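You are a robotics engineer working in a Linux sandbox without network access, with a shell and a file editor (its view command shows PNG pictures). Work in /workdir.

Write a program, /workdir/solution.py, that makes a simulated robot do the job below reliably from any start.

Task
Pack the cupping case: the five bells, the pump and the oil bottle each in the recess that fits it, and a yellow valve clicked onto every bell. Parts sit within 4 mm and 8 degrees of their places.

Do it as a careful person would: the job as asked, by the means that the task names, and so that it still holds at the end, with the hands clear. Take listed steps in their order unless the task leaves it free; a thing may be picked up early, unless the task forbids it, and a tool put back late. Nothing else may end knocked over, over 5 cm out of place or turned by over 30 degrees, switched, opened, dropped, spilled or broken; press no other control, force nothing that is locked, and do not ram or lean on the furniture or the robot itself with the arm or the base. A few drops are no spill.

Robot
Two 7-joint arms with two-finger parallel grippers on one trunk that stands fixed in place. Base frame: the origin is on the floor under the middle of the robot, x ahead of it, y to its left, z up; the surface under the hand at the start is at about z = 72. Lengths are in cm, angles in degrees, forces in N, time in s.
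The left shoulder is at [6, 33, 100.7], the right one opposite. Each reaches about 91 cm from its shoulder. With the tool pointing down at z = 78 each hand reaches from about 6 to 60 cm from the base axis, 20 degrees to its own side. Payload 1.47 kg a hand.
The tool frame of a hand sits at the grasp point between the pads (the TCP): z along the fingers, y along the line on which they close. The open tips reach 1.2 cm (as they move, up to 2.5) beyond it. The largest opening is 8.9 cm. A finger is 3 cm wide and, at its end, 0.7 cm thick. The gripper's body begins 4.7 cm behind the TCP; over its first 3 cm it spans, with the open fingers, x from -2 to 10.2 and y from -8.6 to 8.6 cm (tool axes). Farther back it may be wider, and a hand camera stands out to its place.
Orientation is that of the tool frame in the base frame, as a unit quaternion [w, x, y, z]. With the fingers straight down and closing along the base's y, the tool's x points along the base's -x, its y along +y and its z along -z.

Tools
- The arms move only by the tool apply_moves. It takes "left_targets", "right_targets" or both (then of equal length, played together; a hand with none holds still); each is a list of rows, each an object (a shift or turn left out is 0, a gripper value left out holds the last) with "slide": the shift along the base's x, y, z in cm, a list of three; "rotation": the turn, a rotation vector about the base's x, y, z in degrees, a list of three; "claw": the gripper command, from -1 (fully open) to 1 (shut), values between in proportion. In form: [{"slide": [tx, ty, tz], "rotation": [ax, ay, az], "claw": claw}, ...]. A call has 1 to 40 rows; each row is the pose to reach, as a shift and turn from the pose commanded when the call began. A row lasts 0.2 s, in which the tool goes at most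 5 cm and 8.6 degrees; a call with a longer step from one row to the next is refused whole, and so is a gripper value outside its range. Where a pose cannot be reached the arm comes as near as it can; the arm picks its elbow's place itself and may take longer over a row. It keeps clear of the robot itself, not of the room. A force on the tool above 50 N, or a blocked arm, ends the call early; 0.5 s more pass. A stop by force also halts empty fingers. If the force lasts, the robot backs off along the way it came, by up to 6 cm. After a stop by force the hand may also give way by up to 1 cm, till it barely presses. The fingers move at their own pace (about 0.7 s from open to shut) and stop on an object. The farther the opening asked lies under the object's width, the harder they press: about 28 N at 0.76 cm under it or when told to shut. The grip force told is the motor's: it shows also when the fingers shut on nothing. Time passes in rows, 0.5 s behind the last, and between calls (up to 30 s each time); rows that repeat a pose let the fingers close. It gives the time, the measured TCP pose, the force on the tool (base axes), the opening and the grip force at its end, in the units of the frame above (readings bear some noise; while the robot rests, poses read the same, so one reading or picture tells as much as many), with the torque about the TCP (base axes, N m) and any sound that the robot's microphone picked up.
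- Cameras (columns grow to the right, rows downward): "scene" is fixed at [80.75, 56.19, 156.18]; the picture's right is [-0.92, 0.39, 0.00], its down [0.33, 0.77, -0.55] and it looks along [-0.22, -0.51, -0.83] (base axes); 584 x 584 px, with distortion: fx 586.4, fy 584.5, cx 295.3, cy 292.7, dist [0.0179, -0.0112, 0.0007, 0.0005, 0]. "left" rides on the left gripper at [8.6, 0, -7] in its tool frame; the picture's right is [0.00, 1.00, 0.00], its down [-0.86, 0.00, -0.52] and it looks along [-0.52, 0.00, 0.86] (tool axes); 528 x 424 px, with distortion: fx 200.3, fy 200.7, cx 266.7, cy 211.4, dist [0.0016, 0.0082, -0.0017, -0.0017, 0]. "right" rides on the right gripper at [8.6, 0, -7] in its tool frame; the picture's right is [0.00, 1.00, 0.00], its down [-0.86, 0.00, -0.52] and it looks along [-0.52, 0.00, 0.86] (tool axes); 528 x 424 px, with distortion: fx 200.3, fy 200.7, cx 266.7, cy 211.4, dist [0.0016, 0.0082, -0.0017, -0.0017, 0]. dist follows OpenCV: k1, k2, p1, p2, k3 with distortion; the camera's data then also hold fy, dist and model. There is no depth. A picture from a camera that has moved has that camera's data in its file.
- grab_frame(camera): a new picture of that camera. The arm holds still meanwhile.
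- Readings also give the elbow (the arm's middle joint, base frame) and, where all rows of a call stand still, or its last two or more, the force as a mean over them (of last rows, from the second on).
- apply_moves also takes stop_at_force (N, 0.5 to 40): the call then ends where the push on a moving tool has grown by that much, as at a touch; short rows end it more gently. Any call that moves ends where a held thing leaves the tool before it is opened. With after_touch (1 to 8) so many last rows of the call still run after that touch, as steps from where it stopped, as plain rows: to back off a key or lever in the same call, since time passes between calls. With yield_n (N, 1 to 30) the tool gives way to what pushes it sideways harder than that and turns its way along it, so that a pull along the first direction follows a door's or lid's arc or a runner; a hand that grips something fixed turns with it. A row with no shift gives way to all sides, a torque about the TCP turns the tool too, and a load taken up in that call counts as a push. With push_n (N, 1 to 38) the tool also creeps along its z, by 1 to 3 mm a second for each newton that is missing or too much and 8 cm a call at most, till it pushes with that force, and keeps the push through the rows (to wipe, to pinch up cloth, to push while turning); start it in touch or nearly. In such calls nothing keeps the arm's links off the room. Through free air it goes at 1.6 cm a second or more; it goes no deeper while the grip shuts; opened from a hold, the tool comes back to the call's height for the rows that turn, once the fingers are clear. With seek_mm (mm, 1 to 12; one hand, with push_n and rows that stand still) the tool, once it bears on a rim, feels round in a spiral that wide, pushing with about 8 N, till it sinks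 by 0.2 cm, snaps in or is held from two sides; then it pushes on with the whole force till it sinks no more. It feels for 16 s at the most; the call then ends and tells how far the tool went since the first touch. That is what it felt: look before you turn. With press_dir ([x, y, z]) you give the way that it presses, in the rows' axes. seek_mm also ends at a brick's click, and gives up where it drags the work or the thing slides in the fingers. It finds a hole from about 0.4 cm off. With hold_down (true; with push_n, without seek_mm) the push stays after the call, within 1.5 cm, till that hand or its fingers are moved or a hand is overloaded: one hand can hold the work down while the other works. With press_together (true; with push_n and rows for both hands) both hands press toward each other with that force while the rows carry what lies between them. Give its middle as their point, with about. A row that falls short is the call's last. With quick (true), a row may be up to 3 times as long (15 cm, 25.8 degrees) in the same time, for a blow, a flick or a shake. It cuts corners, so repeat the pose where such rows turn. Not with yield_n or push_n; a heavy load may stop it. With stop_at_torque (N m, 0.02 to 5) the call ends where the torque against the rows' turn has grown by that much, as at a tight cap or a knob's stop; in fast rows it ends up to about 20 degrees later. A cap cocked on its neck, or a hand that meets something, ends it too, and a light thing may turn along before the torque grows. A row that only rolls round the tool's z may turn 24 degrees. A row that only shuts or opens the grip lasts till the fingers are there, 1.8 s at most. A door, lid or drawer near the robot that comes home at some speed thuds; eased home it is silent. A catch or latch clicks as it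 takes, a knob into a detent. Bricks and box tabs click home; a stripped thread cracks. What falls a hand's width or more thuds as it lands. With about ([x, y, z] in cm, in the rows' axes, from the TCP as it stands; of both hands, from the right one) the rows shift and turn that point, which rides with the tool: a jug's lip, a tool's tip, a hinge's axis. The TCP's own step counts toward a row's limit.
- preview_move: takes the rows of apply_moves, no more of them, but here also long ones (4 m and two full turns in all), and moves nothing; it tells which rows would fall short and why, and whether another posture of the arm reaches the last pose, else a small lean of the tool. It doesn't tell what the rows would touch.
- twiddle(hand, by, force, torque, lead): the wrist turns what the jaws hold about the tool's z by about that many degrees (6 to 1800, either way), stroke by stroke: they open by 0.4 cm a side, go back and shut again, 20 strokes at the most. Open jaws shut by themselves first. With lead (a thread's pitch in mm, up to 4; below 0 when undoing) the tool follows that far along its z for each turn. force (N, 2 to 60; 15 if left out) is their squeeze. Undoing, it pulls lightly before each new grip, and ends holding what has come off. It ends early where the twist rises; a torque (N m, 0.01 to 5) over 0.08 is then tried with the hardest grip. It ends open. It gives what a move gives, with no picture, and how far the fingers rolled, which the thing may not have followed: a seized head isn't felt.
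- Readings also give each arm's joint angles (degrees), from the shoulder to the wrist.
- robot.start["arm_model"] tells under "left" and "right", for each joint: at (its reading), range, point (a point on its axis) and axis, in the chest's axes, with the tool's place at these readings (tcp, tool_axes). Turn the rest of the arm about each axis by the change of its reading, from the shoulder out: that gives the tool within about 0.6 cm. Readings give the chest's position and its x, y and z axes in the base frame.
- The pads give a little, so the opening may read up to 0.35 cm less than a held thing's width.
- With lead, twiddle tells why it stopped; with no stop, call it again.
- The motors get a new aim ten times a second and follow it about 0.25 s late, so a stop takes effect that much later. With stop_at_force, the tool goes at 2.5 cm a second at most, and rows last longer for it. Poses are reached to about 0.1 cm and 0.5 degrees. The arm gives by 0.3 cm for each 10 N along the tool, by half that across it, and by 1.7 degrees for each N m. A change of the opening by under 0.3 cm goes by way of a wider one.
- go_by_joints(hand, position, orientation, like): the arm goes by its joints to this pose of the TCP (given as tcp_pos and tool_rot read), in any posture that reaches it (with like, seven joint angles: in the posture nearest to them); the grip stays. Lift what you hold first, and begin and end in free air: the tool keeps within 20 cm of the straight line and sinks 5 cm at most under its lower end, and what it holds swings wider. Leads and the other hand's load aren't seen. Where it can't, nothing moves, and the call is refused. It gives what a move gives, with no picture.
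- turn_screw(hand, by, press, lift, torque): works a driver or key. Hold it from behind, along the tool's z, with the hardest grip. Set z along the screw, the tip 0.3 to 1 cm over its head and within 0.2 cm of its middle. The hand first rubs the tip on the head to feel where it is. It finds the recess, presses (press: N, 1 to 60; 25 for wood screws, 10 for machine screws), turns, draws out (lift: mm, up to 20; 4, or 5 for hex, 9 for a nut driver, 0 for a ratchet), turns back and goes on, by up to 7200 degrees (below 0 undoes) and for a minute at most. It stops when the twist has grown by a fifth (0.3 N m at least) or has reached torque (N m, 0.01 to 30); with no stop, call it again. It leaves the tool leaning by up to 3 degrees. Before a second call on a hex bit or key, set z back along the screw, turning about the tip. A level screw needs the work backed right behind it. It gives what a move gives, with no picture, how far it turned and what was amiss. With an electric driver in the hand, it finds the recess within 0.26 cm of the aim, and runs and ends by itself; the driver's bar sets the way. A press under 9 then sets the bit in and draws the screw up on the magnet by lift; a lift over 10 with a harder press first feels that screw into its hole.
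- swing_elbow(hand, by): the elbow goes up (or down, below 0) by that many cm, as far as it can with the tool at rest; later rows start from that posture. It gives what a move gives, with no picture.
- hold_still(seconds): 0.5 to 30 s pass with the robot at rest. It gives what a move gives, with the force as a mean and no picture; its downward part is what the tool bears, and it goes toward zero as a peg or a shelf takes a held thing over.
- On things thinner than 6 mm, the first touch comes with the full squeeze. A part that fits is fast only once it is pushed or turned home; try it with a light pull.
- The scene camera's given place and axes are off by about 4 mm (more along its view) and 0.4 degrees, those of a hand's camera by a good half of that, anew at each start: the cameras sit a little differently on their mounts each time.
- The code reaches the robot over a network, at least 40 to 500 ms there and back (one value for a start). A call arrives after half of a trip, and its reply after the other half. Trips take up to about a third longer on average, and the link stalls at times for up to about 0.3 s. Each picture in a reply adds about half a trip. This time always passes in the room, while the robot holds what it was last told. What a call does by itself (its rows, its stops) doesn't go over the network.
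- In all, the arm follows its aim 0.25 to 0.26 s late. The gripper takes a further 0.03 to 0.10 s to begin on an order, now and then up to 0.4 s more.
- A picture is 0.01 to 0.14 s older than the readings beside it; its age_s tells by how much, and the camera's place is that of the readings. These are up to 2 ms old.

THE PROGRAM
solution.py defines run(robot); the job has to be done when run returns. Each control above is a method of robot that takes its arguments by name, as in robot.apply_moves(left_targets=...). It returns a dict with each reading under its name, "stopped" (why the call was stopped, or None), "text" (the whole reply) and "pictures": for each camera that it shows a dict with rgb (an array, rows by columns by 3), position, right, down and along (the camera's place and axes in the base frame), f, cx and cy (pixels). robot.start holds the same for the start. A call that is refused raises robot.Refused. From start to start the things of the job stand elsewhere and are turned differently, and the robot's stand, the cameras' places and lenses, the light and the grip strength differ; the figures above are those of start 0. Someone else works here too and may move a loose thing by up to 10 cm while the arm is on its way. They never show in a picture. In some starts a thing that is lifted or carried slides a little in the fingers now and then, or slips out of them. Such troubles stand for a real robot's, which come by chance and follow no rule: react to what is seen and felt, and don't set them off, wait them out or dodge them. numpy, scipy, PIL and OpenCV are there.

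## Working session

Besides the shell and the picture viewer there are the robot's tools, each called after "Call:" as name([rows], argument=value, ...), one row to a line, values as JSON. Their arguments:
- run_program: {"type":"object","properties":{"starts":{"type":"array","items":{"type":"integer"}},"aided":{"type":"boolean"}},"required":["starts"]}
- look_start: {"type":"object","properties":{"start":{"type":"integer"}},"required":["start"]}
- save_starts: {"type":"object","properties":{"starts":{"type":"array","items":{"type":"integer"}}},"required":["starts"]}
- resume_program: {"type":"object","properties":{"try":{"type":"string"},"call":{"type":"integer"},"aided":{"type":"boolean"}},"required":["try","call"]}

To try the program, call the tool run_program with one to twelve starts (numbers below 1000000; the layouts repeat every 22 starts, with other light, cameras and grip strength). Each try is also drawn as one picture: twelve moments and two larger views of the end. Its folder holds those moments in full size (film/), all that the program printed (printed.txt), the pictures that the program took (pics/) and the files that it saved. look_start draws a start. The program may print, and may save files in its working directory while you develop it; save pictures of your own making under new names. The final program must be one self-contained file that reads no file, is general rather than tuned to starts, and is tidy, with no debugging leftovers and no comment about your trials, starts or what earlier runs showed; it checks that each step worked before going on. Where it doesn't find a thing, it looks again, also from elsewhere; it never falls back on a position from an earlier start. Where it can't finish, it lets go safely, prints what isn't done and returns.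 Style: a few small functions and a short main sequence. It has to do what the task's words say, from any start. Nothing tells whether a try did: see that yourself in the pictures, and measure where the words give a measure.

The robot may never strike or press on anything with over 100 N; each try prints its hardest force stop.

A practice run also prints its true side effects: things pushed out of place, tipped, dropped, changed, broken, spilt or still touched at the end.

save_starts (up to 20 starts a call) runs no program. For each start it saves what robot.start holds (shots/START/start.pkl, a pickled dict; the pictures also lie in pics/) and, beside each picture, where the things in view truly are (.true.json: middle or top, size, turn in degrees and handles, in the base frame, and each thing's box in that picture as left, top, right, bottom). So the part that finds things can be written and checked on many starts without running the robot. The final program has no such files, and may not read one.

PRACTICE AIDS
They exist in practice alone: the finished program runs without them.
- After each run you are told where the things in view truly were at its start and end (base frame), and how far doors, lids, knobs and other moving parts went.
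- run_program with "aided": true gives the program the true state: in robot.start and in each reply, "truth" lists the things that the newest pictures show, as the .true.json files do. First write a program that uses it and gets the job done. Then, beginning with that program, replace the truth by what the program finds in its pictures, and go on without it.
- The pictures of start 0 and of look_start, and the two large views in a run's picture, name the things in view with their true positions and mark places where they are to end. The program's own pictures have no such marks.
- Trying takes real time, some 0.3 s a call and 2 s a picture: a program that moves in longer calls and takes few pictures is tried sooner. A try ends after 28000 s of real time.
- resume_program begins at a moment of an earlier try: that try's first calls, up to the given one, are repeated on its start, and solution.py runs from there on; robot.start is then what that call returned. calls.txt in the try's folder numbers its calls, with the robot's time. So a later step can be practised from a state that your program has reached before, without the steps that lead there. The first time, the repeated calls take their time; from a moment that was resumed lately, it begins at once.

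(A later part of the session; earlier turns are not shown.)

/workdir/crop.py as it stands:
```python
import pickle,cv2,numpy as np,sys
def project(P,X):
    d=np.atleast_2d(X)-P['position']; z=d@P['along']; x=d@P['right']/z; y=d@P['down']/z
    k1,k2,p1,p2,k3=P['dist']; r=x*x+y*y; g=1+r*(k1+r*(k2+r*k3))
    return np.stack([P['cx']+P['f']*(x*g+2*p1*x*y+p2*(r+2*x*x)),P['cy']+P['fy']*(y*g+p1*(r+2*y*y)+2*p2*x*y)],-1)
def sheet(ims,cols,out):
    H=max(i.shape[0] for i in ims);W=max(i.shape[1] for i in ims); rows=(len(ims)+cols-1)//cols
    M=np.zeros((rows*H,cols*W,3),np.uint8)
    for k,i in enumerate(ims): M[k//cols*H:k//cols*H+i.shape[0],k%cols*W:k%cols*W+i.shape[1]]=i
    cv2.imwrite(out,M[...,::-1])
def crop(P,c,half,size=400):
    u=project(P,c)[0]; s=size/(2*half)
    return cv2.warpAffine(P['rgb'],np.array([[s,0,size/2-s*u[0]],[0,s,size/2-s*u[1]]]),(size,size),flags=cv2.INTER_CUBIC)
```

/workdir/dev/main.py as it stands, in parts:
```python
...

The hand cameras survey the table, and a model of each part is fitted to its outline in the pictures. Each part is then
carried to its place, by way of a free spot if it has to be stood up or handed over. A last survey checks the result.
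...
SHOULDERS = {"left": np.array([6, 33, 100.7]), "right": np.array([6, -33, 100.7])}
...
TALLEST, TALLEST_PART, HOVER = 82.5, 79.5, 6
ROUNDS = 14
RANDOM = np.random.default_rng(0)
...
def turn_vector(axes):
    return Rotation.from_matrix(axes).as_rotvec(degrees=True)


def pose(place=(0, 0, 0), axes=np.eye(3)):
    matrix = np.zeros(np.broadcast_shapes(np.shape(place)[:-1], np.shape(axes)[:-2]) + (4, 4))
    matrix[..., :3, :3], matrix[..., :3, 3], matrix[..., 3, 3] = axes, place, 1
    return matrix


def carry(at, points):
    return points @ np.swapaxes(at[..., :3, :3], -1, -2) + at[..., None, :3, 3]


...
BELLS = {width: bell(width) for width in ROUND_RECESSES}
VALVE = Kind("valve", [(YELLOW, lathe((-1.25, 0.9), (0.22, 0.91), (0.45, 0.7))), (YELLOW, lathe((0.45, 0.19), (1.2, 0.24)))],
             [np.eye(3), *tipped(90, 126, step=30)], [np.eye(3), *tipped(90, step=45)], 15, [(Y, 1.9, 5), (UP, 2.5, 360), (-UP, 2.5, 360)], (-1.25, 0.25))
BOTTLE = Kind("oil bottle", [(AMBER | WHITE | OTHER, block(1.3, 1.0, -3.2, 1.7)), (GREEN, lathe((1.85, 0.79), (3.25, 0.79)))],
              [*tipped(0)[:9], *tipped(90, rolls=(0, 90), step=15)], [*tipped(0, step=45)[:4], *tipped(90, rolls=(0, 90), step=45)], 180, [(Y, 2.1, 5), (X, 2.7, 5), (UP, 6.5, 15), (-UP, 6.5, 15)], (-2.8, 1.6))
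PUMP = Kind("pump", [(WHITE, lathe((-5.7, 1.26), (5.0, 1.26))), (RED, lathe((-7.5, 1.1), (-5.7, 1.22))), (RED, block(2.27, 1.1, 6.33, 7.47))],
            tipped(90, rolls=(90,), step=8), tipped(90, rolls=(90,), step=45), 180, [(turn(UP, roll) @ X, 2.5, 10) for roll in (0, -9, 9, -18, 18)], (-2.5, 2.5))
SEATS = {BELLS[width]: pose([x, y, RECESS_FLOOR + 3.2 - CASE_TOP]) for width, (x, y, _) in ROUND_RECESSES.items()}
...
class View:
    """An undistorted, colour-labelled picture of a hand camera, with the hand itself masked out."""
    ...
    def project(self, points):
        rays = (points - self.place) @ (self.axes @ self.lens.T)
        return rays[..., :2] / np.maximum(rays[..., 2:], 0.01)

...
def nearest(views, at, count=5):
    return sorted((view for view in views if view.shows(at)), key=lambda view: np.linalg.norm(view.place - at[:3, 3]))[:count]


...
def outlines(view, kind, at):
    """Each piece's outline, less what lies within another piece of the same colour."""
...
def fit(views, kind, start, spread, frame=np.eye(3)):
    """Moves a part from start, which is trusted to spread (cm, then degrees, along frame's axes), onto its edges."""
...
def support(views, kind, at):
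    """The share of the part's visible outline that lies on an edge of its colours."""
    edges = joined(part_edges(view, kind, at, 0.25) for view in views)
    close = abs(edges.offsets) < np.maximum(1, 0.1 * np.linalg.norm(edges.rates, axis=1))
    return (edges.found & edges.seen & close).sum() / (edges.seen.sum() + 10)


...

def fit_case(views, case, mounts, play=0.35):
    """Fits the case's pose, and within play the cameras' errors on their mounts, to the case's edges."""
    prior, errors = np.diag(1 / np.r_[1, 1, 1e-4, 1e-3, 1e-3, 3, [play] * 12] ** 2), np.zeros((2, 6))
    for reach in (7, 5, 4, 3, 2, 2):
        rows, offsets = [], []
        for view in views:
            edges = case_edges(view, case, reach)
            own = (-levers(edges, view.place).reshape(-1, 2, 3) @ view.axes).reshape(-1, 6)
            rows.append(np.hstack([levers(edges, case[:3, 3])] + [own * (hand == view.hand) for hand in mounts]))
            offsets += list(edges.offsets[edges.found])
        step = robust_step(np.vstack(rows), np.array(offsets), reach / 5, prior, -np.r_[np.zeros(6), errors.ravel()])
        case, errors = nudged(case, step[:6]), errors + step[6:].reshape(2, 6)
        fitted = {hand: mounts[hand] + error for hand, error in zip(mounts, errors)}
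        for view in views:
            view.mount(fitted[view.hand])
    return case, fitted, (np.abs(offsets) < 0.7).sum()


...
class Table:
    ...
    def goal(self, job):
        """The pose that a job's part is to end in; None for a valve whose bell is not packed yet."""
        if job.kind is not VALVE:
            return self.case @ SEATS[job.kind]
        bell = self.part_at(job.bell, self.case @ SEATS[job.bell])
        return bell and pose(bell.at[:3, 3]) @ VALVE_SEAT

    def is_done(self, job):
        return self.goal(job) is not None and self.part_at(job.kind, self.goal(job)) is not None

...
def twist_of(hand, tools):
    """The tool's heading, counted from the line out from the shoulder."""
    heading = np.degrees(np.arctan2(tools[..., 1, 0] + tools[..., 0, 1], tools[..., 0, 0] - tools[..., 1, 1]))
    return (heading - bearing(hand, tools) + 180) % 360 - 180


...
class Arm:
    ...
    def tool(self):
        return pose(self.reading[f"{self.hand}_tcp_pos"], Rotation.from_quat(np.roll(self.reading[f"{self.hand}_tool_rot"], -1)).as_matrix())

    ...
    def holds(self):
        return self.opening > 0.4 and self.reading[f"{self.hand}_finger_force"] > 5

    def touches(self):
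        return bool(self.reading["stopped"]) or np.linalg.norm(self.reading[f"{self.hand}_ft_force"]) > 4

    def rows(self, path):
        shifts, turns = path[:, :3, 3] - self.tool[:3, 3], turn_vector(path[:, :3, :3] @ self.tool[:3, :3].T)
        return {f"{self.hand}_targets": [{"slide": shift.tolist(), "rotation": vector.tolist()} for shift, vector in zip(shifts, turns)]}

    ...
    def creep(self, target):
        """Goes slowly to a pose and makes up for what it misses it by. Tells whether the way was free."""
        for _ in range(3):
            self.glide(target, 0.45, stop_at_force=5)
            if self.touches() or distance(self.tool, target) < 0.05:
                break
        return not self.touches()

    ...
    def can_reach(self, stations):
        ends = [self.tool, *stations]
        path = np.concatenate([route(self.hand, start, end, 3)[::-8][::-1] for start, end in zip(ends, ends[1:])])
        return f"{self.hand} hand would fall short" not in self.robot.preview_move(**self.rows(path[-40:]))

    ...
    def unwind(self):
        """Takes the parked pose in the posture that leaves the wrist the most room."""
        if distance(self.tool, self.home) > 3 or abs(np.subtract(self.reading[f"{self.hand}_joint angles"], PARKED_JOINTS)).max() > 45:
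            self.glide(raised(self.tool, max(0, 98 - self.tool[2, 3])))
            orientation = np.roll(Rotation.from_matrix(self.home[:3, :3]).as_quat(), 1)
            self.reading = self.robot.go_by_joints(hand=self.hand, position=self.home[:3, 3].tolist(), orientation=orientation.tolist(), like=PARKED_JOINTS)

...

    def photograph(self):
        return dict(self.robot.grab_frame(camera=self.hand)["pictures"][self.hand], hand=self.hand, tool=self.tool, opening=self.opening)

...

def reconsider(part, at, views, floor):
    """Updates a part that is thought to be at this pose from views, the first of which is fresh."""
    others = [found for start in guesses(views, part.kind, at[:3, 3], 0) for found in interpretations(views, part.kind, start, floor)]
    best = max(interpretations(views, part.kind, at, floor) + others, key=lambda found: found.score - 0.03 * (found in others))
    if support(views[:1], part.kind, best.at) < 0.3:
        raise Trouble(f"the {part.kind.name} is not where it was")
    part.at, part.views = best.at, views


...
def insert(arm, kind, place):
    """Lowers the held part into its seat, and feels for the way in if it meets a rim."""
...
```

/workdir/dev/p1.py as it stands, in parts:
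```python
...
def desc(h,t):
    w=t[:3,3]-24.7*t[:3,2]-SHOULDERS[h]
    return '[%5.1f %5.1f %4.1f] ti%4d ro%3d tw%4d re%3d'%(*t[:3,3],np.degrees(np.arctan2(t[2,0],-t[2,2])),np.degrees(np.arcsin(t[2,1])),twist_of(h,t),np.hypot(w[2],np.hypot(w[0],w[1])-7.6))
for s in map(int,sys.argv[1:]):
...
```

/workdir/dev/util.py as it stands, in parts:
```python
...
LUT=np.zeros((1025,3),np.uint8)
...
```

```bash
cd /workdir && cat > dev/wrap.py <<'E'
import sys,os,time,pickle,traceback,shutil,importlib.util
import numpy as np
def load():
    shutil.copy('/workdir/dev/main.py','main_used.py')
    spec=importlib.util.spec_from_file_location('main','main_used.py'); M=importlib.util.module_from_spec(spec); spec.loader.exec_module(M); return M
np.set_printoptions(precision=2,suppress=True,linewidth=250,legacy='1.25')
def go(robot,entry='run'):
    M=load(); F=open('log.txt','w',buffering=1); S=dict(truth=None,n=0,calls=0,t=0,pics=[]); t00=time.time()
    def log(*a): print(*a,file=F)
    class Spy:
        Refused=robot.Refused; start=robot.start
        def __getattr__(s,name):
            f=getattr(robot,name)
            def call(**k):
                S['calls']+=1
                try: r=f(**k)
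                except robot.Refused as e: log('  REFUSED',name,e); raise
                extra=[l[:200] for l in r['text'].split('\n') if not l.startswith(('time_s','left_','right_','chest','left joints','right joints','stops so far'))]
                if name=='grab_frame':
                    S['truth']=r.get('truth')
                elif name=='preview_move':
                    if 'short' in r['text']: log('    preview',r['text'][:260].replace('\n',' | '))
                else:
                    h=k.get('hand') or ('left' if 'left_targets' in k else 'right'); rows=k.get(h+'_targets',[{}]); S['t']=r['time_s']
                    log('      #%d %.0fs'%(S['calls'],r['time_s']),h[0],name[:2],len(rows),np.array(rows[-1].get('slide',rows[-1].get('claw',0))),{a:b for a,b in k.items() if a in('stop_at_force','seek_mm','push_n')} or '','->',np.array(r[h+'_tcp_pos']),'F',r[h+'_ft_force'],'w',r[h+'_width'],r[h+'_finger_force'],np.round(r[h+'_joint angles']).astype(int) if len(rows)>8 or name[0]=='g' else '',('STOP '+r['stopped'][:70]) if r['stopped'] else '',[e for e in extra if not e.startswith('stopped')] or '')
                return r
            return call
    def tilt(kind,at): return np.degrees(np.arccos(np.clip(at[2,2] if kind is not M.PUMP else abs(at[2,1]),-1,1)))
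    def kind_of(t):
        n=t['name']
        return M.BELLS[t['size'][0]] if 'bell' in n else M.VALVE if 'valve' in n else M.BOTTLE if 'bottle' in n else M.PUMP if 'pump' in n else None
    def d(kind,at,T=None):
        s='%s %s t%.0f'%(kind.name,at[:3,3],tilt(kind,at))
        c=[t for t in (T or S['truth'] or []) if 'centre' in t and kind_of(t) is kind]
        if c:
            t=min(c,key=lambda t:np.linalg.norm(at[:3,3]-t['centre'])); s+=' ERR %s true t%s y%s'%(at[:3,3]-t['centre'],t['tilt'],t['yaw'])
        return s
    def desc(h,t):
        w=t[:3,3]-24.7*t[:3,2]-M.SHOULDERS[h]
        return '[%5.1f %5.1f %4.1f] ti%4d ro%3d tw%4d re%3d'%(*t[:3,3],np.degrees(np.arctan2(t[2,0],-t[2,2])),np.degrees(np.arcsin(t[2,1])),M.twist_of(h,t),np.hypot(w[2],np.hypot(w[0],w[1])-7.6))
    def hook(obj,name,after=None,before=None):
        f=getattr(obj,name,None)
        if f is None: return
        def g(*a,**k):
            if before: before(*a,**k)
            r=f(*a,**k)
            if after: after(r,*a,**k)
            return r
        setattr(obj,name,g)
    allT=[]
    def photo(r,arm):
        S['n']+=1; allT[:0]=S['truth'] or []; os.makedirs('views',exist_ok=True)
        pickle.dump(dict(r,gains=arm.gains,mount=arm.mount,truth=S['truth']),open('views/%03d.pkl'%S['n'],'wb')); log('    picture',S['n'])
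    hook(M.Arm,'photograph',photo)
    def surveyed(T,arms,*a):
        log('SURVEY case',T.case[:3,3],M.turn_vector(T.case[:3,:3]),[a.mount for a in arms],'real %.0f'%(time.time()-t00))
        for p in T.parts: log('   ',d(p.kind,p.at,allT),'s%.2f'%p.score)
        log('   left:',[j.name for j in M.JOBS if not T.is_done(j)])
    hook(M,'survey',surveyed,lambda *a: allT.clear())
    hook(M,'plan',lambda m,arms,table,part,*a: log('PLAN',d(part.kind,part.at,allT).split('ERR')[0],*(['NONE'] if m is None else [m.arm.hand,'w',m.width,desc(m.arm.hand,m.start@m.grasp),'->',desc(m.arm.hand,m.end@m.grasp),m.job.name if m.job else 'STAGE'])))
    hook(M,'reconsider',lambda r,part,*a: log('  seen',d(part.kind,part.at),'s%.2f'%M.support(part.views[:1],part.kind,part.at)))
    def inhand(r,view,kind,tool,held):
        c=r@np.linalg.inv(held)
        log('  in hand',d(kind,tool@r),'moved',r[:3,3]-held[:3,3],M.turn_vector(c[:3,:3]),'s%.2f'%M.support([view],kind,tool@r),'| expected',d(kind,tool@held),'s%.2f'%M.support([view],kind,tool@held))
    hook(M,'in_hand',inhand,lambda view,kind,tool,held: pickle.dump((kind.name,tool,held),open('views/held%03d.pkl'%S['n'],'wb')))
    hook(M,'fit_case',lambda r,views,case,*a: len(views)==1 and log('  case',r[0][:3,3],'moved',r[0][:3,3]-case[:3,3],M.turn_vector(r[0][:3,:3])[2].round(2),'n',r[2]))
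    hook(M,'seated',lambda r,views,kind,goal: len(views)==1 and log('  seated',d(kind,r.at),'off',r.at[:3,3]-goal[:3,3],'s%.2f'%r.score))
    hook(M,'insert',None,lambda arm,kind,place,*a: log('  insert',kind.name,place[:3,3]))
    def say(*a): log('PRINT',*a); print(*a)
    M.print=say
    try: getattr(M,entry)(Spy())
    except Exception: log(traceback.format_exc()); raise
    print('pictures',S['n'],'calls',S['calls'],'robot %.0f s'%S['t'],'real %.0f s'%(time.time()-t00))
E
cat > solution.py <<'E'
import sys; sys.path.insert(0,'/workdir/dev')
import wrap
def run(robot): wrap.go(robot)
E
sed -i 's/^ROUNDS = 14/ROUNDS = 3/' dev/main.py
```

```text
(no output)
```

Call:
run_program(starts=[0], aided=true)

```text
start 0: the program ran to its end; ended at 543 s after 287 calls; force stops 0; side effects: none; picture: runs/009_start0/film.png
truly, at the start (base frame, cm): largest cupping bell middle [70.7, -14.7, 76.1], turned -76.0 degrees; large cupping bell middle [49.6, 36.8, 75.7], turned -81.0 degrees; medium cupping bell middle [79.2, 36.9, 76.1], turned 83.0 degrees; small cupping bell middle [62.6, -10.4, 76.1], turned 40.0 degrees; smallest cupping bell middle [90.4, 16.5, 75.2], turned -107.0 degrees; cupping pump middle [52.0, 25.4, 74.1], turned 168.0 degrees; mugwort oil bottle middle [45.0, 4.9, 75.2], turned 153.0 degrees; cupping valve middle [71.3, 34.2, 74.1], turned 96.0 degrees; cupping valve middle [59.4, 5.4, 74.1], turned -87.0 degrees; cupping valve middle [55.9, -11.7, 74.1], turned 25.0 degrees; cupping valve middle [72.9, -6.3, 74.1], turned 168.0 degrees; cupping valve middle [47.8, -3.4, 73.2], turned 82.0 degrees; green t-shirt middle [63.9, -31.0, 74.6]; cupping work board middle [68.5, 11.0, 72.4], turned -90.0 degrees; cupping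 case middle [72.5, 11.0, 74.2], turned -90.0 degrees
truly, at the end (base frame, cm): largest cupping bell middle [76.7, 19.9, 77.3], turned -42.0 degrees; large cupping bell middle [77.3, 10.5, 77.3], turned -31.0 degrees; medium cupping bell middle [77.3, 1.6, 77.3], turned 46.0 degrees; small cupping bell middle [69.6, 20.9, 77.3], turned 61.0 degrees; smallest cupping bell middle [70.4, 14.1, 77.3], turned -119.0 degrees; cupping pump middle [65.3, 10.6, 75.6], turned -90.0 degrees; mugwort oil bottle middle [45.0, 4.9, 75.2], turned 153.0 degrees; cupping valve middle [71.3, 34.2, 74.1], turned 96.0 degrees; cupping valve middle [59.4, 5.4, 74.1], turned -87.0 degrees; cupping valve middle [55.9, -11.7, 74.1], turned 25.0 degrees; cupping valve middle [72.9, -6.3, 74.1], turned 168.0 degrees; cupping valve middle [47.8, -3.4, 73.2], turned 82.0 degrees; green t-shirt middle [63.9, -31.0, 74.6]; yellow t-shirt middle [64.6, 55.4, 75.0]
truly, parts that move: flat batteries drawer slides from 0 (shut) to 90 (open) mm: 0 at the start, 0 to 0 on the way, 0 at the end; spare pegs drawer slides from 0 (shut) to 90 (open) mm: 0 at the start, 0 to 0 on the way, 0 at the end; rubber bands drawer slides from 0 (shut) to 90 (open) mm: 0 at the start, 0 to 0 on the way, 0 at the end
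Looking again: the pump is not where it was.
Looking again: the pump is not in its place.
Looking again: row 1 steps farther than a row can; nothing moved.
Not done: oil bottle into its recess; valve onto the 5.8 cm bell; valve onto the 5.1 cm bell; valve onto the 4.4 cm bell; valve onto the 3.7 cm bell; valve onto the 3.0 cm bell
pictures 66 calls 287 robot 543 s real 752 s
```

```bash
cd /workdir/runs/009_start0 && grep -n "" log.txt | sed -n '1,8p;36,125p' | cut -c1-260
```

```text
1:      #1 2s l ap 3 [0. 0. 0.]  -> [ 43.4   16.06 103.79] F [-0.6, 0.3, -0.8] w 8.87 0.1   
2:      #2 5s l go 1 0  -> [ 39.96  40.06 100.05] F [0.3, 0.3, -0.8] w 8.87 0.0 [-11 -34  -2 144   2  59 -13]  
3:      #3 6s r ap 3 [0.   0.   0.63]  -> [ 48.82 -19.77  98.06] F [-0.6, -0.4, -0.1] w 8.86 0.0   
4:      #4 10s r go 1 0  -> [ 40.   -40.01  99.96] F [0.1, 1.1, 0.0] w 8.86 0.1 [ -4 -34  -8 144  -3  59  -9]  
5:      #5 14s l ap 15 [  6.04 -30.06  -3.05]  -> [46.02  9.88 96.88] F [-0.1, -0.4, 0.1] w 8.87 0.0 [-22 -34  59 153   1   9  40]  
6:    picture 1
7:      #7 17s l ap 13 [-6.02 30.12  3.12]  -> [ 39.95  40.03 100.1 ] F [-0.5, -0.7, 0.9] w 8.87 0.0 [-10 -34  -2 145   1  59 -13]  
8:      #8 19s l ap 7 [10.67 -2.66 -7.1 ]  -> [50.71 37.37 93.09] F [-0.5, 0.5, 0.1] w 8.87 0.1   
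36:    4.4 cm bell [79.13 36.94 76.07] t0 ERR [-0.07  0.04 -0.03] true t0 y83.0 s0.83
37:    5.8 cm bell [ 70.68 -14.72  76.08] t0 ERR [-0.02 -0.02 -0.02] true t0 y-76.0 s0.82
38:    valve [47.7  -3.35 73.25] t0 ERR [-0.1   0.05  0.05] true t0 y82.0 s0.82
39:    3.7 cm bell [ 62.56 -10.42  76.08] t0 ERR [-0.04 -0.02 -0.02] true t0 y40.0 s0.82
40:    3.0 cm bell [90.34 16.48 75.17] t0 ERR [-0.06 -0.02 -0.03] true t0 y-107.0 s0.78
41:    valve [71.28 34.22 74.15] t0 ERR [-0.02  0.02  0.05] true t0 y96.0 s0.75
42:    oil bottle [44.95  4.86 75.2 ] t0 ERR [-0.05 -0.04  0.  ] true t0 y153.0 s0.71
43:    pump [51.92 25.42 74.15] t0 ERR [-0.08  0.02  0.05] true t0 y168.0 s0.71
44:    valve [59.4   5.43 74.15] t0 ERR [-0.    0.03  0.05] true t0 y-87.0 s0.61
45:    valve [ 55.85 -11.7   74.15] t0 ERR [-0.05  0.    0.05] true t0 y25.0 s0.61
46:    valve [72.87 -6.2  74.14] t7 ERR [-0.03  0.1   0.04] true t0 y168.0 s0.59
47:   left: ['5.8 cm bell into its recess', '5.1 cm bell into its recess', '4.4 cm bell into its recess', '3.7 cm bell into its recess', '3.0 cm bell into its recess', 'pump into its recess', 'oil bottle into its recess', 'valve onto the 5.8 cm bell', 'valve o
48:PLAN 5.8 cm bell [ 70.68 -14.72  76.08] t0  left w 5.7 [ 70.5 -14.5 77.3] ti  35 ro  0 tw -12 re 58 -> [ 76.4  20.0 78.5] ti  34 ro  0 tw  -4 re 49 5.8 cm bell into its recess
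49:      #35 88s l ap 24 [ 30.52 -54.48 -14.75]  -> [ 70.57 -14.45  85.38] F [0.1, -0.7, -0.1] w 8.87 0.0 [ 26  56  15  68  -5  24 -14]  
50:    picture 14
51:  seen 5.8 cm bell [ 70.68 -14.69  76.08] t0 ERR [-0.02  0.01 -0.02] true t0 y-76.0 s0.79
52:      #37 90s l ap 1 -0.5315315315315317  -> [ 70.51 -14.5   85.31] F [0.9, -0.3, 0.1] w 6.77 0.1   
53:      #38 92s l ap 9 [ 0.   -0.   -2.86] {'stop_at_force': 5} -> [ 70.49 -14.58  82.36] F [0.1, 0.4, -0.4] w 6.77 0.0 [ 26  59  15  68  -5  21 -15]  
54:      #39 94s l ap 3 [0.02 0.08 0.09] {'stop_at_force': 5} -> [ 70.46 -14.45  82.48] F [-0.3, 0.0, -0.2] w 6.77 0.1   
55:      #40 95s l ap 3 [ 0.05 -0.05 -0.03] {'stop_at_force': 5} -> [ 70.54 -14.58  82.42] F [-0.2, 0.4, -0.4] w 6.77 0.0   
56:      #41 98s l ap 14 [-0.03  0.08 -5.15] {'stop_at_force': 5} -> [ 70.54 -14.37  77.41] F [0.2, -0.7, 0.3] w 6.77 0.0 [ 26  64  15  66  -6  17 -16]  
57:      #42 99s l ap 3 [-0.03 -0.13 -0.14] {'stop_at_force': 5} -> [ 70.58 -14.51  77.21] F [0.5, -0.1, 0.2] w 6.77 0.2   
58:      #43 101s l ap 3 [-0.07  0.01  0.06] {'stop_at_force': 5} -> [ 70.45 -14.57  77.27] F [0.2, -0.8, -0.2] w 6.77 0.0   
59:      #44 102s l ap 1 -0.013513513513513375  -> [ 70.45 -14.57  77.26] F [-0.1, 1.0, 0.3] w 5.7 27.8   
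60:      #45 104s l ap 6 [0. 0. 3.]  -> [ 70.38 -14.52  80.21] F [0.5, -0.1, 0.3] w 5.7 28.1   
61:      #46 105s l ap 4 [0.   0.   4.86]  -> [ 70.37 -14.5   84.79] F [0.5, 0.5, -0.1] w 5.7 27.6   
62:      #47 108s l ap 14 [ 3.1  35.28  0.41]  -> [73.45 20.89 85.34] F [-0.2, -0.3, 0.0] w 5.7 28.0 [  4  33   7 108   2   5  -8]  
63:    picture 15
64:  case [72.46 11.05 75.45] moved [0.   0.04 0.  ] 0.06 n 196
65:  in hand 5.8 cm bell [73.62 20.85 84.2 ] t1 ERR [-0.08 -0.05 -0.  ] true t1 y-42.0 moved [-0.04 -0.01 -0.07] [-0.27  0.22 -0.17] s0.89 | expected 5.8 cm bell [73.69 20.82 84.16] t1 ERR [-0.01 -0.08 -0.04] true t1 y-42.0 s0.84
66:      #49 110s l ap 4 [ 2.99 -0.9  -0.27]  -> [76.59 19.86 85.37] F [-0.4, -0.8, -0.7] w 5.7 27.6   
67:  insert 5.8 cm bell [76.44 19.99 78.44]
68:      #50 114s l ap 14 [-0.15  0.13 -5.28] {'stop_at_force': 5} -> [76.48 20.02 79.97] F [-1.0, -0.8, -1.1] w 5.7 27.6 [ 6 44  5 98  0  3 -7]  
69:      #51 115s l ap 3 [-0.04 -0.03  0.12] {'stop_at_force': 5} -> [76.37 20.02 80.16] F [-0.1, 1.0, 0.7] w 5.7 27.6   
70:      #52 116s l ap 3 [ 0.07 -0.03 -0.07] {'stop_at_force': 5} -> [76.33 19.94 80.07] F [0.3, -0.2, -0.7] w 5.7 28.2   
71:      #53 117s l ap 4 [ 0.11  0.05 -0.48] {'stop_at_force': 5} -> [76.44 19.97 79.52] F [0.1, 1.1, 0.2] w 5.7 27.7   
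72:      #54 119s l ap 3 [0.   0.02 0.07] {'stop_at_force': 5} -> [76.55 19.99 79.56] F [-2.1, 1.6, -2.0] w 5.7 27.9   
73:      #55 120s l ap 3 [-0.11  0.    0.03] {'stop_at_force': 5} -> [76.4  19.98 79.61] F [-0.8, -0.3, -0.2] w 5.7 27.7   
74:      #56 122s l ap 10 [ 0.    0.   -1.54] {'stop_at_force': 3} -> [76.45 19.93 78.42] F [-0.7, -0.1, -0.4] w 5.7 27.6 [ 7 46  4 97  0  2 -7] STOP stopped in row 10 (left hand): the force on the tool changed by as muc 
75:      #57 124s l ap 1 -0.5315315315315317  -> [76.43 19.86 78.44] F [0.6, -0.1, 0.2] w 6.8 0.1   
76:      #58 125s l ap 6 [-0.02 -0.08  6.  ]  -> [76.54 19.97 84.46] F [0.6, 0.8, 0.3] w 6.8 0.1   
77:      #59 126s l ap 1 -1.0  -> [76.53 19.93 84.45] F [-0.2, 0.6, 0.0] w 8.9 0.0   
78:    picture 16
79:  seated 5.8 cm bell [76.66 19.94 77.3 ] t0 ERR [-0.04  0.04  0.  ] true t0 y-42.0 off [ 0.06 -0.04  0.  ] s0.90
80:      #61 128s l ap 3 [0.   0.   1.17]  -> [76.43 19.96 85.61] F [0.7, 0.6, -0.7] w 8.9 0.0   
81:      #62 132s l ap 17 [-36.43  20.04  14.39]  -> [ 39.79  39.98 100.11] F [0.9, -1.1, -0.7] w 8.9 0.1 [-10 -34  -2 145   1  59 -13]  
82:PLAN 5.1 cm bell [49.55 36.81 75.69] t14  left w 5.0 [ 49.4  36.6 76.8] ti  32 ro-12 tw -66 re 27 -> [ 77.4  10.5 78.4] ti  24 ro  0 tw   2 re 56 5.1 cm bell into its recess
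83:      #64 137s l ap 15 [  8.56  -4.02 -16.55]  -> [48.6  35.94 83.37] F [0.3, 0.4, 0.4] w 8.9 0.2 [  36   -2  -45  148   71   25 -134]  
84:    picture 17
85:  seen 5.1 cm bell [49.53 36.83 75.69] t14 ERR [-0.07  0.03 -0.01] true t14 y-81.0 s0.83
86:      #66 138s l ap 1 -0.3738738738738736  -> [48.58 35.94 83.37] F [0.5, 0.1, -0.4] w 6.07 0.1   
87:      #67 140s l ap 5 [-0.27  0.07 -0.88] {'stop_at_force': 5} -> [48.21 35.99 82.54] F [-0.3, -0.7, -0.4] w 6.07 0.0   
88:      #68 141s l ap 3 [ 0.1   0.02 -0.05] {'stop_at_force': 5} -> [48.36 36.03 82.55] F [-0.8, 0.5, -0.3] w 6.07 0.1   
89:      #69 142s l ap 3 [-0.05 -0.02 -0.06] {'stop_at_force': 5} -> [48.38 35.93 82.41] F [-0.1, 0.0, 0.0] w 6.07 0.0   
90:      #70 146s l ap 15 [ 0.99  0.71 -5.62] {'stop_at_force': 5} -> [49.38 36.65 76.93] F [0.5, 0.1, -0.3] w 6.07 0.1 [  31   17  -42  143   93   36 -155]  
91:      #71 147s l ap 3 [-0.01 -0.01 -0.14] {'stop_at_force': 5} -> [49.27 36.69 76.71] F [-0.4, 1.2, 0.3] w 6.07 0.1   
92:      #72 148s l ap 3 [ 0.1  -0.05  0.08] {'stop_at_force': 5} -> [49.38 36.52 76.75] F [0.0, 0.5, 0.1] w 6.07 0.0   
93:      #73 149s l ap 1 0.14414414414414423  -> [49.39 36.53 76.76] F [0.1, 0.7, 0.2] w 4.96 28.0   
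94:      #74 151s l ap 6 [0. 0. 3.]  -> [49.27 36.58 79.75] F [0.4, -0.4, 0.3] w 4.83 27.3   
95:      #75 153s l ap 5 [0.   0.   5.72]  -> [49.29 36.54 85.6 ] F [0.0, -0.4, 0.5] w 4.83 26.5   
96:      #76 156s l ap 15 [ 25.22 -25.27  -0.52]  -> [74.48 11.32 85.04] F [-0.1, 0.7, -0.4] w 4.83 26.6 [ 51  51 -45  85  52  36 -26]  
97:    picture 18
98:  case [72.45 11.02 75.45] moved [-0.02 -0.03  0.  ] 0.04 n 176
99:  in hand 5.1 cm bell [73.94 11.44 82.98] t5 ERR [-0.06  0.04  0.08] true t5 y-31.0 moved [-0.63  0.02  0.79] [0.26 4.94 0.11] s0.87 | expected 5.1 cm bell [74.17 11.4  83.97] t1 ERR [0.17 0.   1.07] true t5 y-31.0 s0.39
100:      #78 158s l ap 4 [ 3.42 -0.96  0.08]  -> [77.95 10.42 85.03] F [-0.3, -0.7, -0.7] w 4.79 26.1   
101:  insert 5.1 cm bell [77.9  10.36 79.29]
102:      #79 161s l ap 12 [-0.05 -0.06 -4.09] {'stop_at_force': 5} -> [78.   10.37 80.95] F [-0.1, 1.3, 1.0] w 4.79 26.7 [ 41  63 -41  65  48  47 -19]  
103:      #80 162s l ap 3 [-0.1  -0.01 -0.01] {'stop_at_force': 5} -> [77.85 10.38 80.96] F [0.6, -0.4, 0.1] w 4.79 26.1   
104:      #81 163s l ap 3 [ 0.05 -0.02 -0.02] {'stop_at_force': 5} -> [77.96 10.31 80.95] F [-0.9, 0.2, -0.7] w 4.79 25.7   
105:      #82 165s l ap 4 [-0.06  0.05 -0.51] {'stop_at_force': 5} -> [77.97 10.4  80.86] F [-0.8, 0.1, 0.0] w 4.79 25.9  STOP stopped in row 4 (left hand): the force on the tool changed by as much 
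106:      #83 167s l ap 12 [ 0.    0.   -1.94] {'stop_at_force': 3} -> [77.93 10.39 79.97] F [-0.1, -1.0, 0.5] w 4.79 26.2 [ 41  63 -40  66  48  45 -20] STOP stopped in row 8 (left hand): the force on the tool changed by as much 
107:      #84 168s l ap 1 -0.3265765765765767  -> [77.93 10.39 79.96] F [-0.1, -0.2, 0.0] w 5.92 0.0   
108:      #85 170s l ap 6 [0.02 0.07 6.  ]  -> [78.   10.37 85.97] F [-0.1, 0.3, -1.4] w 5.92 0.1   
109:      #86 171s l ap 1 -1.0  -> [78.   10.36 85.97] F [-0.5, 1.0, 0.0] w 8.87 0.2   
110:    picture 19
111:  seated 5.1 cm bell [77.28 10.51 77.3 ] t1 ERR [-0.02  0.01 -0.  ] true t0 y-31.0 off [ 0.11 -0.01 -0.  ] s0.83
112:      #88 176s l ap 19 [-38.    29.64  14.03]  -> [ 39.69  40.   100.11] F [0.0, 0.2, -0.3] w 8.87 0.1 [ 124   42 -146  143   29   67  -37]  
113:      #89 177s l ap 3 [0. 0. 0.]  -> [ 39.71  40.   100.12] F [-0.5, 0.0, 0.3] w 8.87 0.1   
114:      #90 181s l go 1 0  -> [ 39.97  40.01 100.03] F [0.3, -0.1, -0.4] w 8.87 0.1 [ -4 -34  -8 144  -3  59  -9]  
115:PLAN 4.4 cm bell [79.13 36.94 76.07] t0  left w 4.300000000000001 [ 79.0  36.9 77.5] ti  30 ro  0 tw  -4 re 53 -> [ 77.1   1.6 78.7] ti  30 ro  0 tw  -6 re 57 4.4 cm bell into its recess
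116:      #92 186s l ap 17 [ 39.02  -3.07 -16.57]  -> [79.18 36.9  83.46] F [-1.2, 0.1, -0.4] w 8.87 0.0 [  0  43  -3  89  12  18 -14]  
117:    picture 20
118:  seen 4.4 cm bell [79.13 36.93 76.08] t0 ERR [-0.07  0.03 -0.02] true t0 y83.0 s0.85
119:      #94 187s l ap 1 -0.21621621621621623  -> [79.18 37.02 83.44] F [-0.4, -0.4, 0.5] w 5.38 0.1   
120:      #95 189s l ap 4 [-0.19 -0.09 -0.82] {'stop_at_force': 5} -> [78.85 36.89 82.57] F [-1.0, -0.1, 0.1] w 5.38 0.1   
121:      #96 190s l ap 3 [0.14 0.04 0.05] {'stop_at_force': 5} -> [79.02 36.96 82.65] F [-0.4, -0.3, 0.0] w 5.38 0.0   
122:      #97 191s l ap 3 [-0.03 -0.03 -0.03] {'stop_at_force': 5} -> [79.02 36.92 82.57] F [-0.6, 0.1, -0.4] w 5.38 0.0   
123:      #98 195s l ap 14 [-0.03  0.01 -5.1 ] {'stop_at_force': 5} -> [78.94 36.87 77.54] F [0.9, -0.8, 1.3] w 5.38 0.1 [ -2  50  -1  88  13  12 -16]  
124:      #99 196s l ap 3 [ 0.05  0.06 -0.07] {'stop_at_force': 5} -> [78.94 36.89 77.45] F [-0.3, 0.3, 0.7] w 5.38 0.1   
125:      #100 197s l ap 3 [0.05 0.04 0.02] {'stop_at_force': 5} -> [79.01 36.98 77.46] F [0.3, -1.0, 0.6] w 5.38 0.0   
```

```bash
cd /workdir/runs/009_start0 && grep -n "" log.txt | sed -n '126,400p' | grep -v "ap 3 \|picture\|ERR.*y[-0-9.]* s0...$" | cut -c1-230 | awk 'NR>55' | grep -v "  #.* ap [0-9]* \[.*\]  -> .*w 8\.[89]" | head -90; grep -n "in hand\|seen\|seated" log.txt | cut -c1-240
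```

```text
216:PLAN pump [51.92 25.42 74.15] t0  left w 2.5 [ 51.9  25.4 76.2] ti   0 ro  0 tw  -3 re 38 -> [ 65.2  10.5 78.1] ti   0 ro  0 tw 110 re 55 pump into its recess
219:PRINT Looking again: the pump is not where it was.
248:SURVEY case [72.44 11.   75.45] [-0.    0.   -0.02] [array([ 0.18,  0.11,  0.19, -0.07,  0.1 , -0.02]), array([ 0.05, -0.1 , -0.12, -0.08,  0.11, -0.03])] real 540
261:   left: ['pump into its recess', 'oil bottle into its recess', 'valve onto the 5.8 cm bell', 'valve onto the 5.1 cm bell', 'valve onto the 4.4 cm bell', 'valve onto the 3.7 cm bell', 'valve onto the 3.0 cm bell']
262:PLAN pump [51.97 25.65 74.15] t0  left w 2.5 [ 52.0  25.6 76.2] ti   0 ro  0 tw  -3 re 38 -> [ 65.2  10.5 78.1] ti   0 ro  0 tw 110 re 55 pump into its recess
266:      #211 405s l ap 1 0.18918918918918926  -> [52.03 25.86 82.14] F [0.0, 0.0, 0.9] w 3.56 0.0   
267:      #212 408s l ap 11 [-0.1  -0.21 -3.65] {'stop_at_force': 5} -> [51.95 25.45 78.58] F [-0.4, 0.7, 0.6] w 3.56 0.2 [ 24  17 -15 129   8  34  -9]  
270:      #215 412s l ap 8 [ 0.04  0.09 -2.25] {'stop_at_force': 5} -> [52.   25.73 76.3 ] F [0.6, 0.0, -0.2] w 3.56 0.0   
273:      #218 416s l ap 1 0.7072072072072072  -> [51.87 25.52 76.22] F [0.0, -0.7, -0.5] w 2.43 27.8   
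274:      #219 418s l ap 6 [0. 0. 3.]  -> [51.88 25.61 79.09] F [0.7, -0.3, 0.2] w 2.43 28.3   
275:      #220 419s l ap 4 [0.   0.   4.94]  -> [52.05 25.66 84.05] F [0.1, 0.1, -1.8] w 2.43 28.2   
276:      #221 423s l ap 17 [ 13.19 -18.16   0.11]  -> [65.06  7.42 84.04] F [1.0, -0.3, -0.5] w 2.43 28.0 [ 41  44 -25  79  19  61 103]  
278:  case [72.59 10.99 75.45] moved [ 0.14 -0.    0.  ] -0.07 n 117
281:      #224 426s l ap 4 [ 0.2   2.99 -0.78]  -> [65.31 10.48 84.03] F [-0.1, 0.1, -0.4] w 2.43 27.9   
282:  insert pump [65.38 10.47 77.42]
283:      #225 430s l ap 14 [ 0.07 -0.01 -4.96] {'stop_at_force': 5} -> [65.33 10.38 78.99] F [-0.1, -0.3, -1.1] w 2.43 27.9 [ 39  47 -25  82  23  56  98]  
285:      #227 432s l ap 4 [ 0.02 -0.03 -0.52] {'stop_at_force': 5} -> [65.45 10.46 78.55] F [-0.1, 0.1, -1.0] w 2.43 27.7   
288:      #230 436s l ap 11 [ 0.    0.   -1.63] {'stop_at_force': 3} -> [65.39 10.52 78.4 ] F [0.4, -0.8, 0.3] w 2.43 27.7 [ 39  47 -25  83  23  55  97] STOP stopped in row 4 (left hand): the force on the tool changed by as much 
289:      #231 437s l ap 1 0.20495495495495497  -> [65.45 10.59 78.4 ] F [0.5, 0.3, -0.9] w 3.56 0.0   
290:      #232 439s l ap 6 [ 0.05 -0.    6.  ]  -> [65.6  10.46 84.37] F [0.6, -0.2, 0.8] w 3.56 0.1   
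291:      #233 440s l ap 1 -1.0  -> [65.61 10.48 84.35] F [0.3, 0.6, 0.7] w 8.89 0.1   
293:  seated pump [65.29  9.95 75.35] t0 ERR [-0.01 -0.65 -0.25] true t18 y-90.0 off [-0.1  -0.55  0.  ] s0.72
294:PRINT Looking again: the pump is not in its place.
319:  REFUSED apply_moves row 1 steps farther than a row can; nothing moved
320:PRINT Looking again: row 1 steps farther than a row can; nothing moved.
349:SURVEY case [72.43 11.01 75.45] [-0.   -0.   -0.02] [array([ 0.15,  0.13,  0.2 , -0.08,  0.17, -0.01]), array([ 0.04, -0.07, -0.12, -0.  ,  0.11, -0.07])] real 752
362:   left: ['oil bottle into its recess', 'valve onto the 5.8 cm bell', 'valve onto the 5.1 cm bell', 'valve onto the 4.4 cm bell', 'valve onto the 3.7 cm bell', 'valve onto the 3.0 cm bell']
363:PRINT Not done: oil bottle into its recess; valve onto the 5.8 cm bell; valve onto the 5.1 cm bell; valve onto the 4.4 cm bell; valve onto the 3.7 cm bell; valve onto the 3.0 cm bell
51:  seen 5.8 cm bell [ 70.68 -14.69  76.08] t0 ERR [-0.02  0.01 -0.02] true t0 y-76.0 s0.79
65:  in hand 5.8 cm bell [73.62 20.85 84.2 ] t1 ERR [-0.08 -0.05 -0.  ] true t1 y-42.0 moved [-0.04 -0.01 -0.07] [-0.27  0.22 -0.17] s0.89 | expected 5.8 cm bell [73.69 20.82 84.16] t1 ERR [-0.01 -0.08 -0.04] true t1 y-42.0 s0.84
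79:  seated 5.8 cm bell [76.66 19.94 77.3 ] t0 ERR [-0.04  0.04  0.  ] true t0 y-42.0 off [ 0.06 -0.04  0.  ] s0.90
85:  seen 5.1 cm bell [49.53 36.83 75.69] t14 ERR [-0.07  0.03 -0.01] true t14 y-81.0 s0.83
99:  in hand 5.1 cm bell [73.94 11.44 82.98] t5 ERR [-0.06  0.04  0.08] true t5 y-31.0 moved [-0.63  0.02  0.79] [0.26 4.94 0.11] s0.87 | expected 5.1 cm bell [74.17 11.4  83.97] t1 ERR [0.17 0.   1.07] true t5 y-31.0 s0.39
111:  seated 5.1 cm bell [77.28 10.51 77.3 ] t1 ERR [-0.02  0.01 -0.  ] true t0 y-31.0 off [ 0.11 -0.01 -0.  ] s0.83
118:  seen 4.4 cm bell [79.13 36.93 76.08] t0 ERR [-0.07  0.03 -0.02] true t0 y83.0 s0.85
132:  in hand 4.4 cm bell [74.59  3.22 84.25] t1 ERR [-0.01  0.02  0.05] true t1 y46.0 moved [-0.08  0.02 -0.07] [ 0.43 -0.79  0.23] s0.87 | expected 4.4 cm bell [74.69  3.19 84.22] t1 ERR [ 0.09 -0.01  0.02] true t1 y46.0 s0.54
146:  seated 4.4 cm bell [77.26  1.61 77.3 ] t0 ERR [-0.04  0.01  0.  ] true t0 y46.0 off [0.07 0.04 0.  ] s0.87
152:  seen 3.7 cm bell [ 62.56 -10.4   76.08] t0 ERR [-0.04  0.   -0.02] true t0 y40.0 s0.82
166:  in hand 3.7 cm bell [66.43 21.54 83.97] t1 ERR [-0.07  0.04  0.07] true t1 y61.0 moved [-0.07  0.03 -0.09] [ 0.32 -0.26  0.13] s0.71 | expected 3.7 cm bell [66.53 21.55 83.9 ] t0 ERR [0.03 0.05 0.  ] true t1 y61.0 s0.45
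181:  seated 3.7 cm bell [69.49 20.92 77.3 ] t0 ERR [-0.11  0.02 -0.  ] true t0 y61.0 off [ 0.04 -0.01 -0.  ] s0.69
187:  seen 3.0 cm bell [90.32 16.49 75.17] t0 ERR [-0.08 -0.01 -0.03] true t0 y-107.0 s0.83
199:  in hand 3.0 cm bell [67.48 14.9  84.11] t1 ERR [-0.02  0.    0.11] true t1 y-118.0 moved [-0.09  0.01 -0.04] [ 0.19 -0.83  0.14] s0.79 | expected 3.0 cm bell [67.57 14.89 84.14] t0 ERR [ 0.07 -0.01  0.14] true t1 y-118.0 s0.53
213:  seated 3.0 cm bell [70.31 14.07 77.3 ] t0 ERR [-0.09 -0.03 -0.  ] true t0 y-119.0 off [ 0.08  0.07 -0.  ] s0.79
265:  seen pump [51.94 25.64 74.15] t0 ERR [-0.06 -0.06  0.05] true t11 y168.0 s0.65
279:  in hand pump [65.11  7.47 81.97] t1 ERR [ 0.01 -0.13 -0.03] true t11 y-90.0 moved [-0.    0.03 -0.  ] [-0.15  0.05  0.09] s0.38 | expected pump [65.08  7.47 81.97] t1 ERR [-0.02 -0.13 -0.03] true t11 y-90.0 s0.26
293:  seated pump [65.29  9.95 75.35] t0 ERR [-0.01 -0.65 -0.25] true t18 y-90.0 off [-0.1  -0.55  0.  ] s0.72
```

```bash
cd /workdir/runs/009_start0 && sed -n '216,219p;314,320p' log.txt | cut -c1-230; grep -n picture log.txt | awk -F: '$1>214 && $1<295' | tr '\n' ' '; cd /workdir/dev; cat >> util.py <<'E'
KN={k.name:k for k in [*BELLS.values(),VALVE,BOTTLE,PUMP]}
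def rv(run,n):
    P=pickle.load(open(glob.glob(f'/workdir/runs/{run}*/views/%03d.pkl'%n)[0],'rb')); v=View(P,P['gains'],P['mount']); v.truth=P['truth']; v.tool=P['tool']; return v
def img(v): return v.rgb.clip(0,255).astype(np.uint8)
def rh(run,n):
    k,tool,held=pickle.load(open(glob.glob(f'/workdir/runs/{run}*/views/held%03d.pkl'%n)[0],'rb')); return KN[k],tool,held
E
cat > t1.py <<'E'
from util import *
run=sys.argv[1]; ims=[]
for n in sys.argv[2:]:
    v=rv(run,int(n.rstrip('l'))); ims.append(LUT[v.labels] if n[-1]=='l' else img(v))
sheet(ims,3 if len(ims)>4 else 2,'/workdir/v/m1.png')
E
python3 t1.py 009 29 29l 42 43 43l 44
```

```text
PLAN pump [51.92 25.42 74.15] t0  left w 2.5 [ 51.9  25.4 76.2] ti   0 ro  0 tw  -3 re 38 -> [ 65.2  10.5 78.1] ti   0 ro  0 tw 110 re 55 pump into its recess
      #178 328s l ap 11 [ 11.84 -14.58 -17.81]  -> [51.78 25.19 82.32] F [0.1, 0.2, -0.4] w 8.86 0.1 [ -9  12  19 128  -6  40   2]  
    picture 29
PRINT Looking again: the pump is not where it was.
      #254 477s r ap 13 [ 6.39 29.55 -1.57]  -> [80.36  9.48 90.32] F [0.2, -0.7, 0.3] w 8.86 0.1 [ 29  77  -5  21  17  46 -19]  ['right hand out of reach, approached as far as the arm can: row 13 (row 13: the arm is stretched; sh
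    picture 53
      #256 481s r ap 14 [-14.98  -0.86  -3.14]  -> [65.44  8.64 87.4 ] F [0.6, 0.2, -0.1] w 8.86 0.1 [ 30  54   4  55  10  64 -62]  
    picture 54
      #258 484s r ap 13 [0.65 2.85 0.17]  -> [65.83 10.95 87.37] F [-0.4, -1.6, -0.3] w 8.86 0.0 [38 71 -9 22  8 81  6]  ['right hand out of reach, approached as far as the arm can: row 12 (row 12: the arm is stretched; short by 0
  REFUSED apply_moves row 1 steps farther than a row can; nothing moved
PRINT Looking again: row 1 steps farther than a row can; nothing moved.
218:    picture 29 223:    picture 30 225:    picture 31 227:    picture 32 229:    picture 33 231:    picture 34 233:    picture 35 236:    picture 36 238:    picture 37 240:    picture 38 242:    picture 39 244:    picture 40 246:    picture 41 264:    picture 42 277:    picture 43 292:    picture 44 
```

View /workdir/v/m1.png

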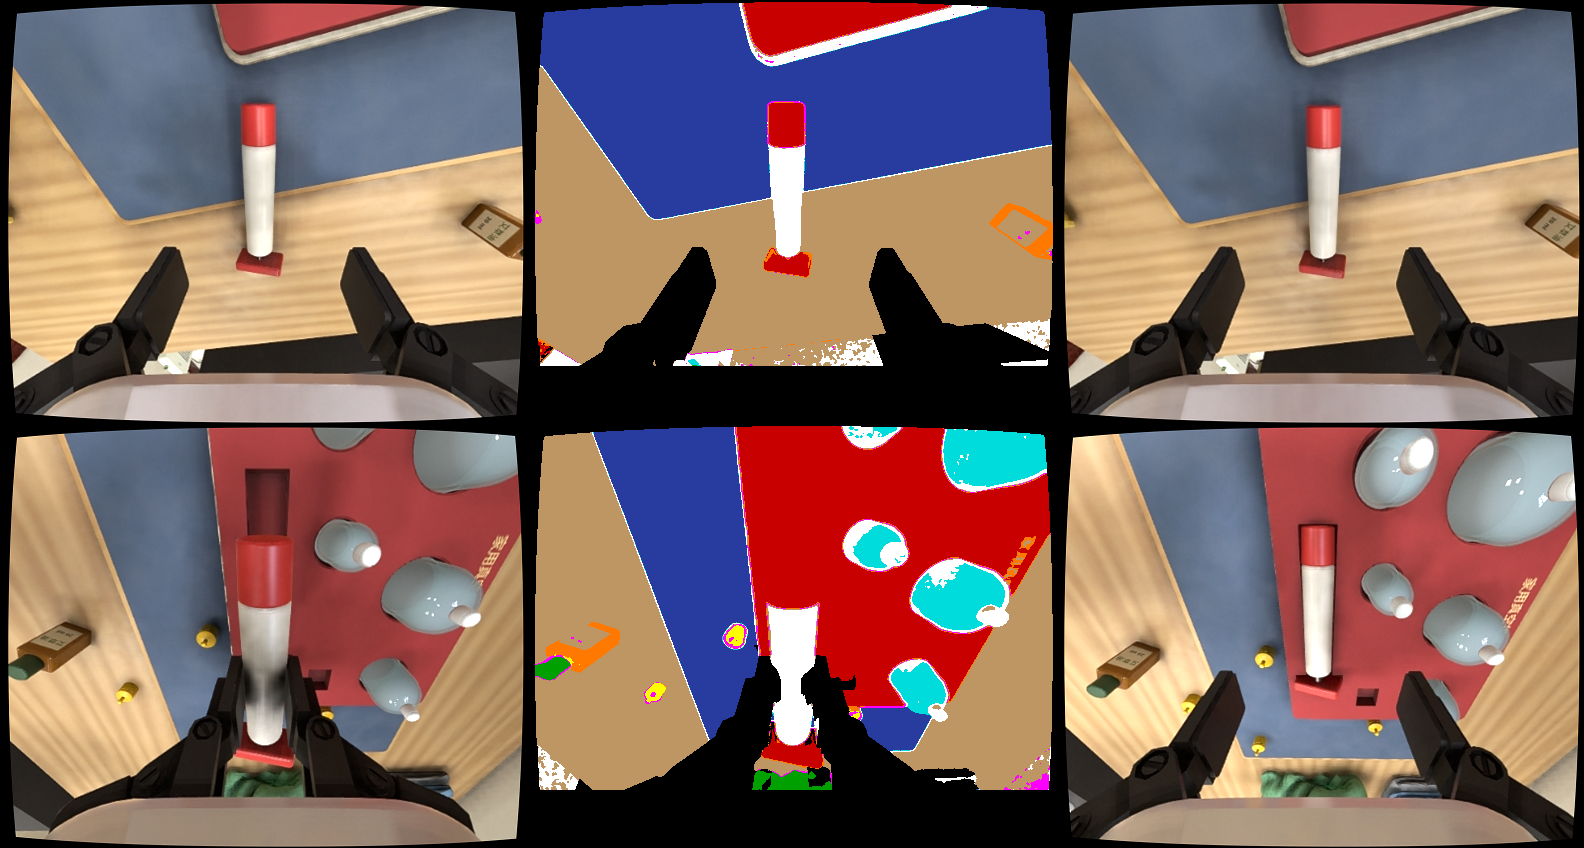

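```bash
cd /workdir/dev; grep SURVEY ../runs/009_start0/log.txt | cut -c1-40,150-; cat > t2.py <<'E'
from util import *
ims=[]
case=pose([72.46,11.02,75.45]); g=case@SEATS[PUMP]; h=carry(g,np.array([[0,0,6.9]]))[0]
vs=[rv('009',n) for n in [44,*range(55,67)]]
vs=nearest(vs,pose(h),8)
best=fit(vs,PUMP,g,[.3,.3,.3,3,20,3]); print(best[:3,3],turn_vector(best[:3,:3]@g[:3,:3].T),support(vs,PUMP,best),support(vs,PUMP,g))
for v in vs:
    u=v.project(h); k=380/(8*200/((h-v.place)@v.axes[:,2])); A=np.array([[k,0,190-k*u[0]],[0,k,190-k*u[1]]])
    im=cv2.warpAffine(img(v),A,(380,380),flags=cv2.INTER_CUBIC)
    for col,p,n in outlines(v,PUMP,best):
        for q in v.project(p): cv2.circle(im,tuple(((A@[*q,1])*8).round().astype(int)),8,(0,255,0),-1,16,3)
    ims.append(im)
sheet(ims,4,'/workdir/v/m1.png')
E
python3 t2.py
```

```text
SURVEY case [72.46 11.01 75.45] [-0.    04])] real 90
SURVEY case [72.44 11.   75.45] [-0.    03])] real 540
SURVEY case [72.43 11.01 75.45] [-0.   -07])] real 752
[65.21  9.86 75.59] [ -2.02 -10.72  -0.31] 0.5016181229773463 0.3404605263157895
```

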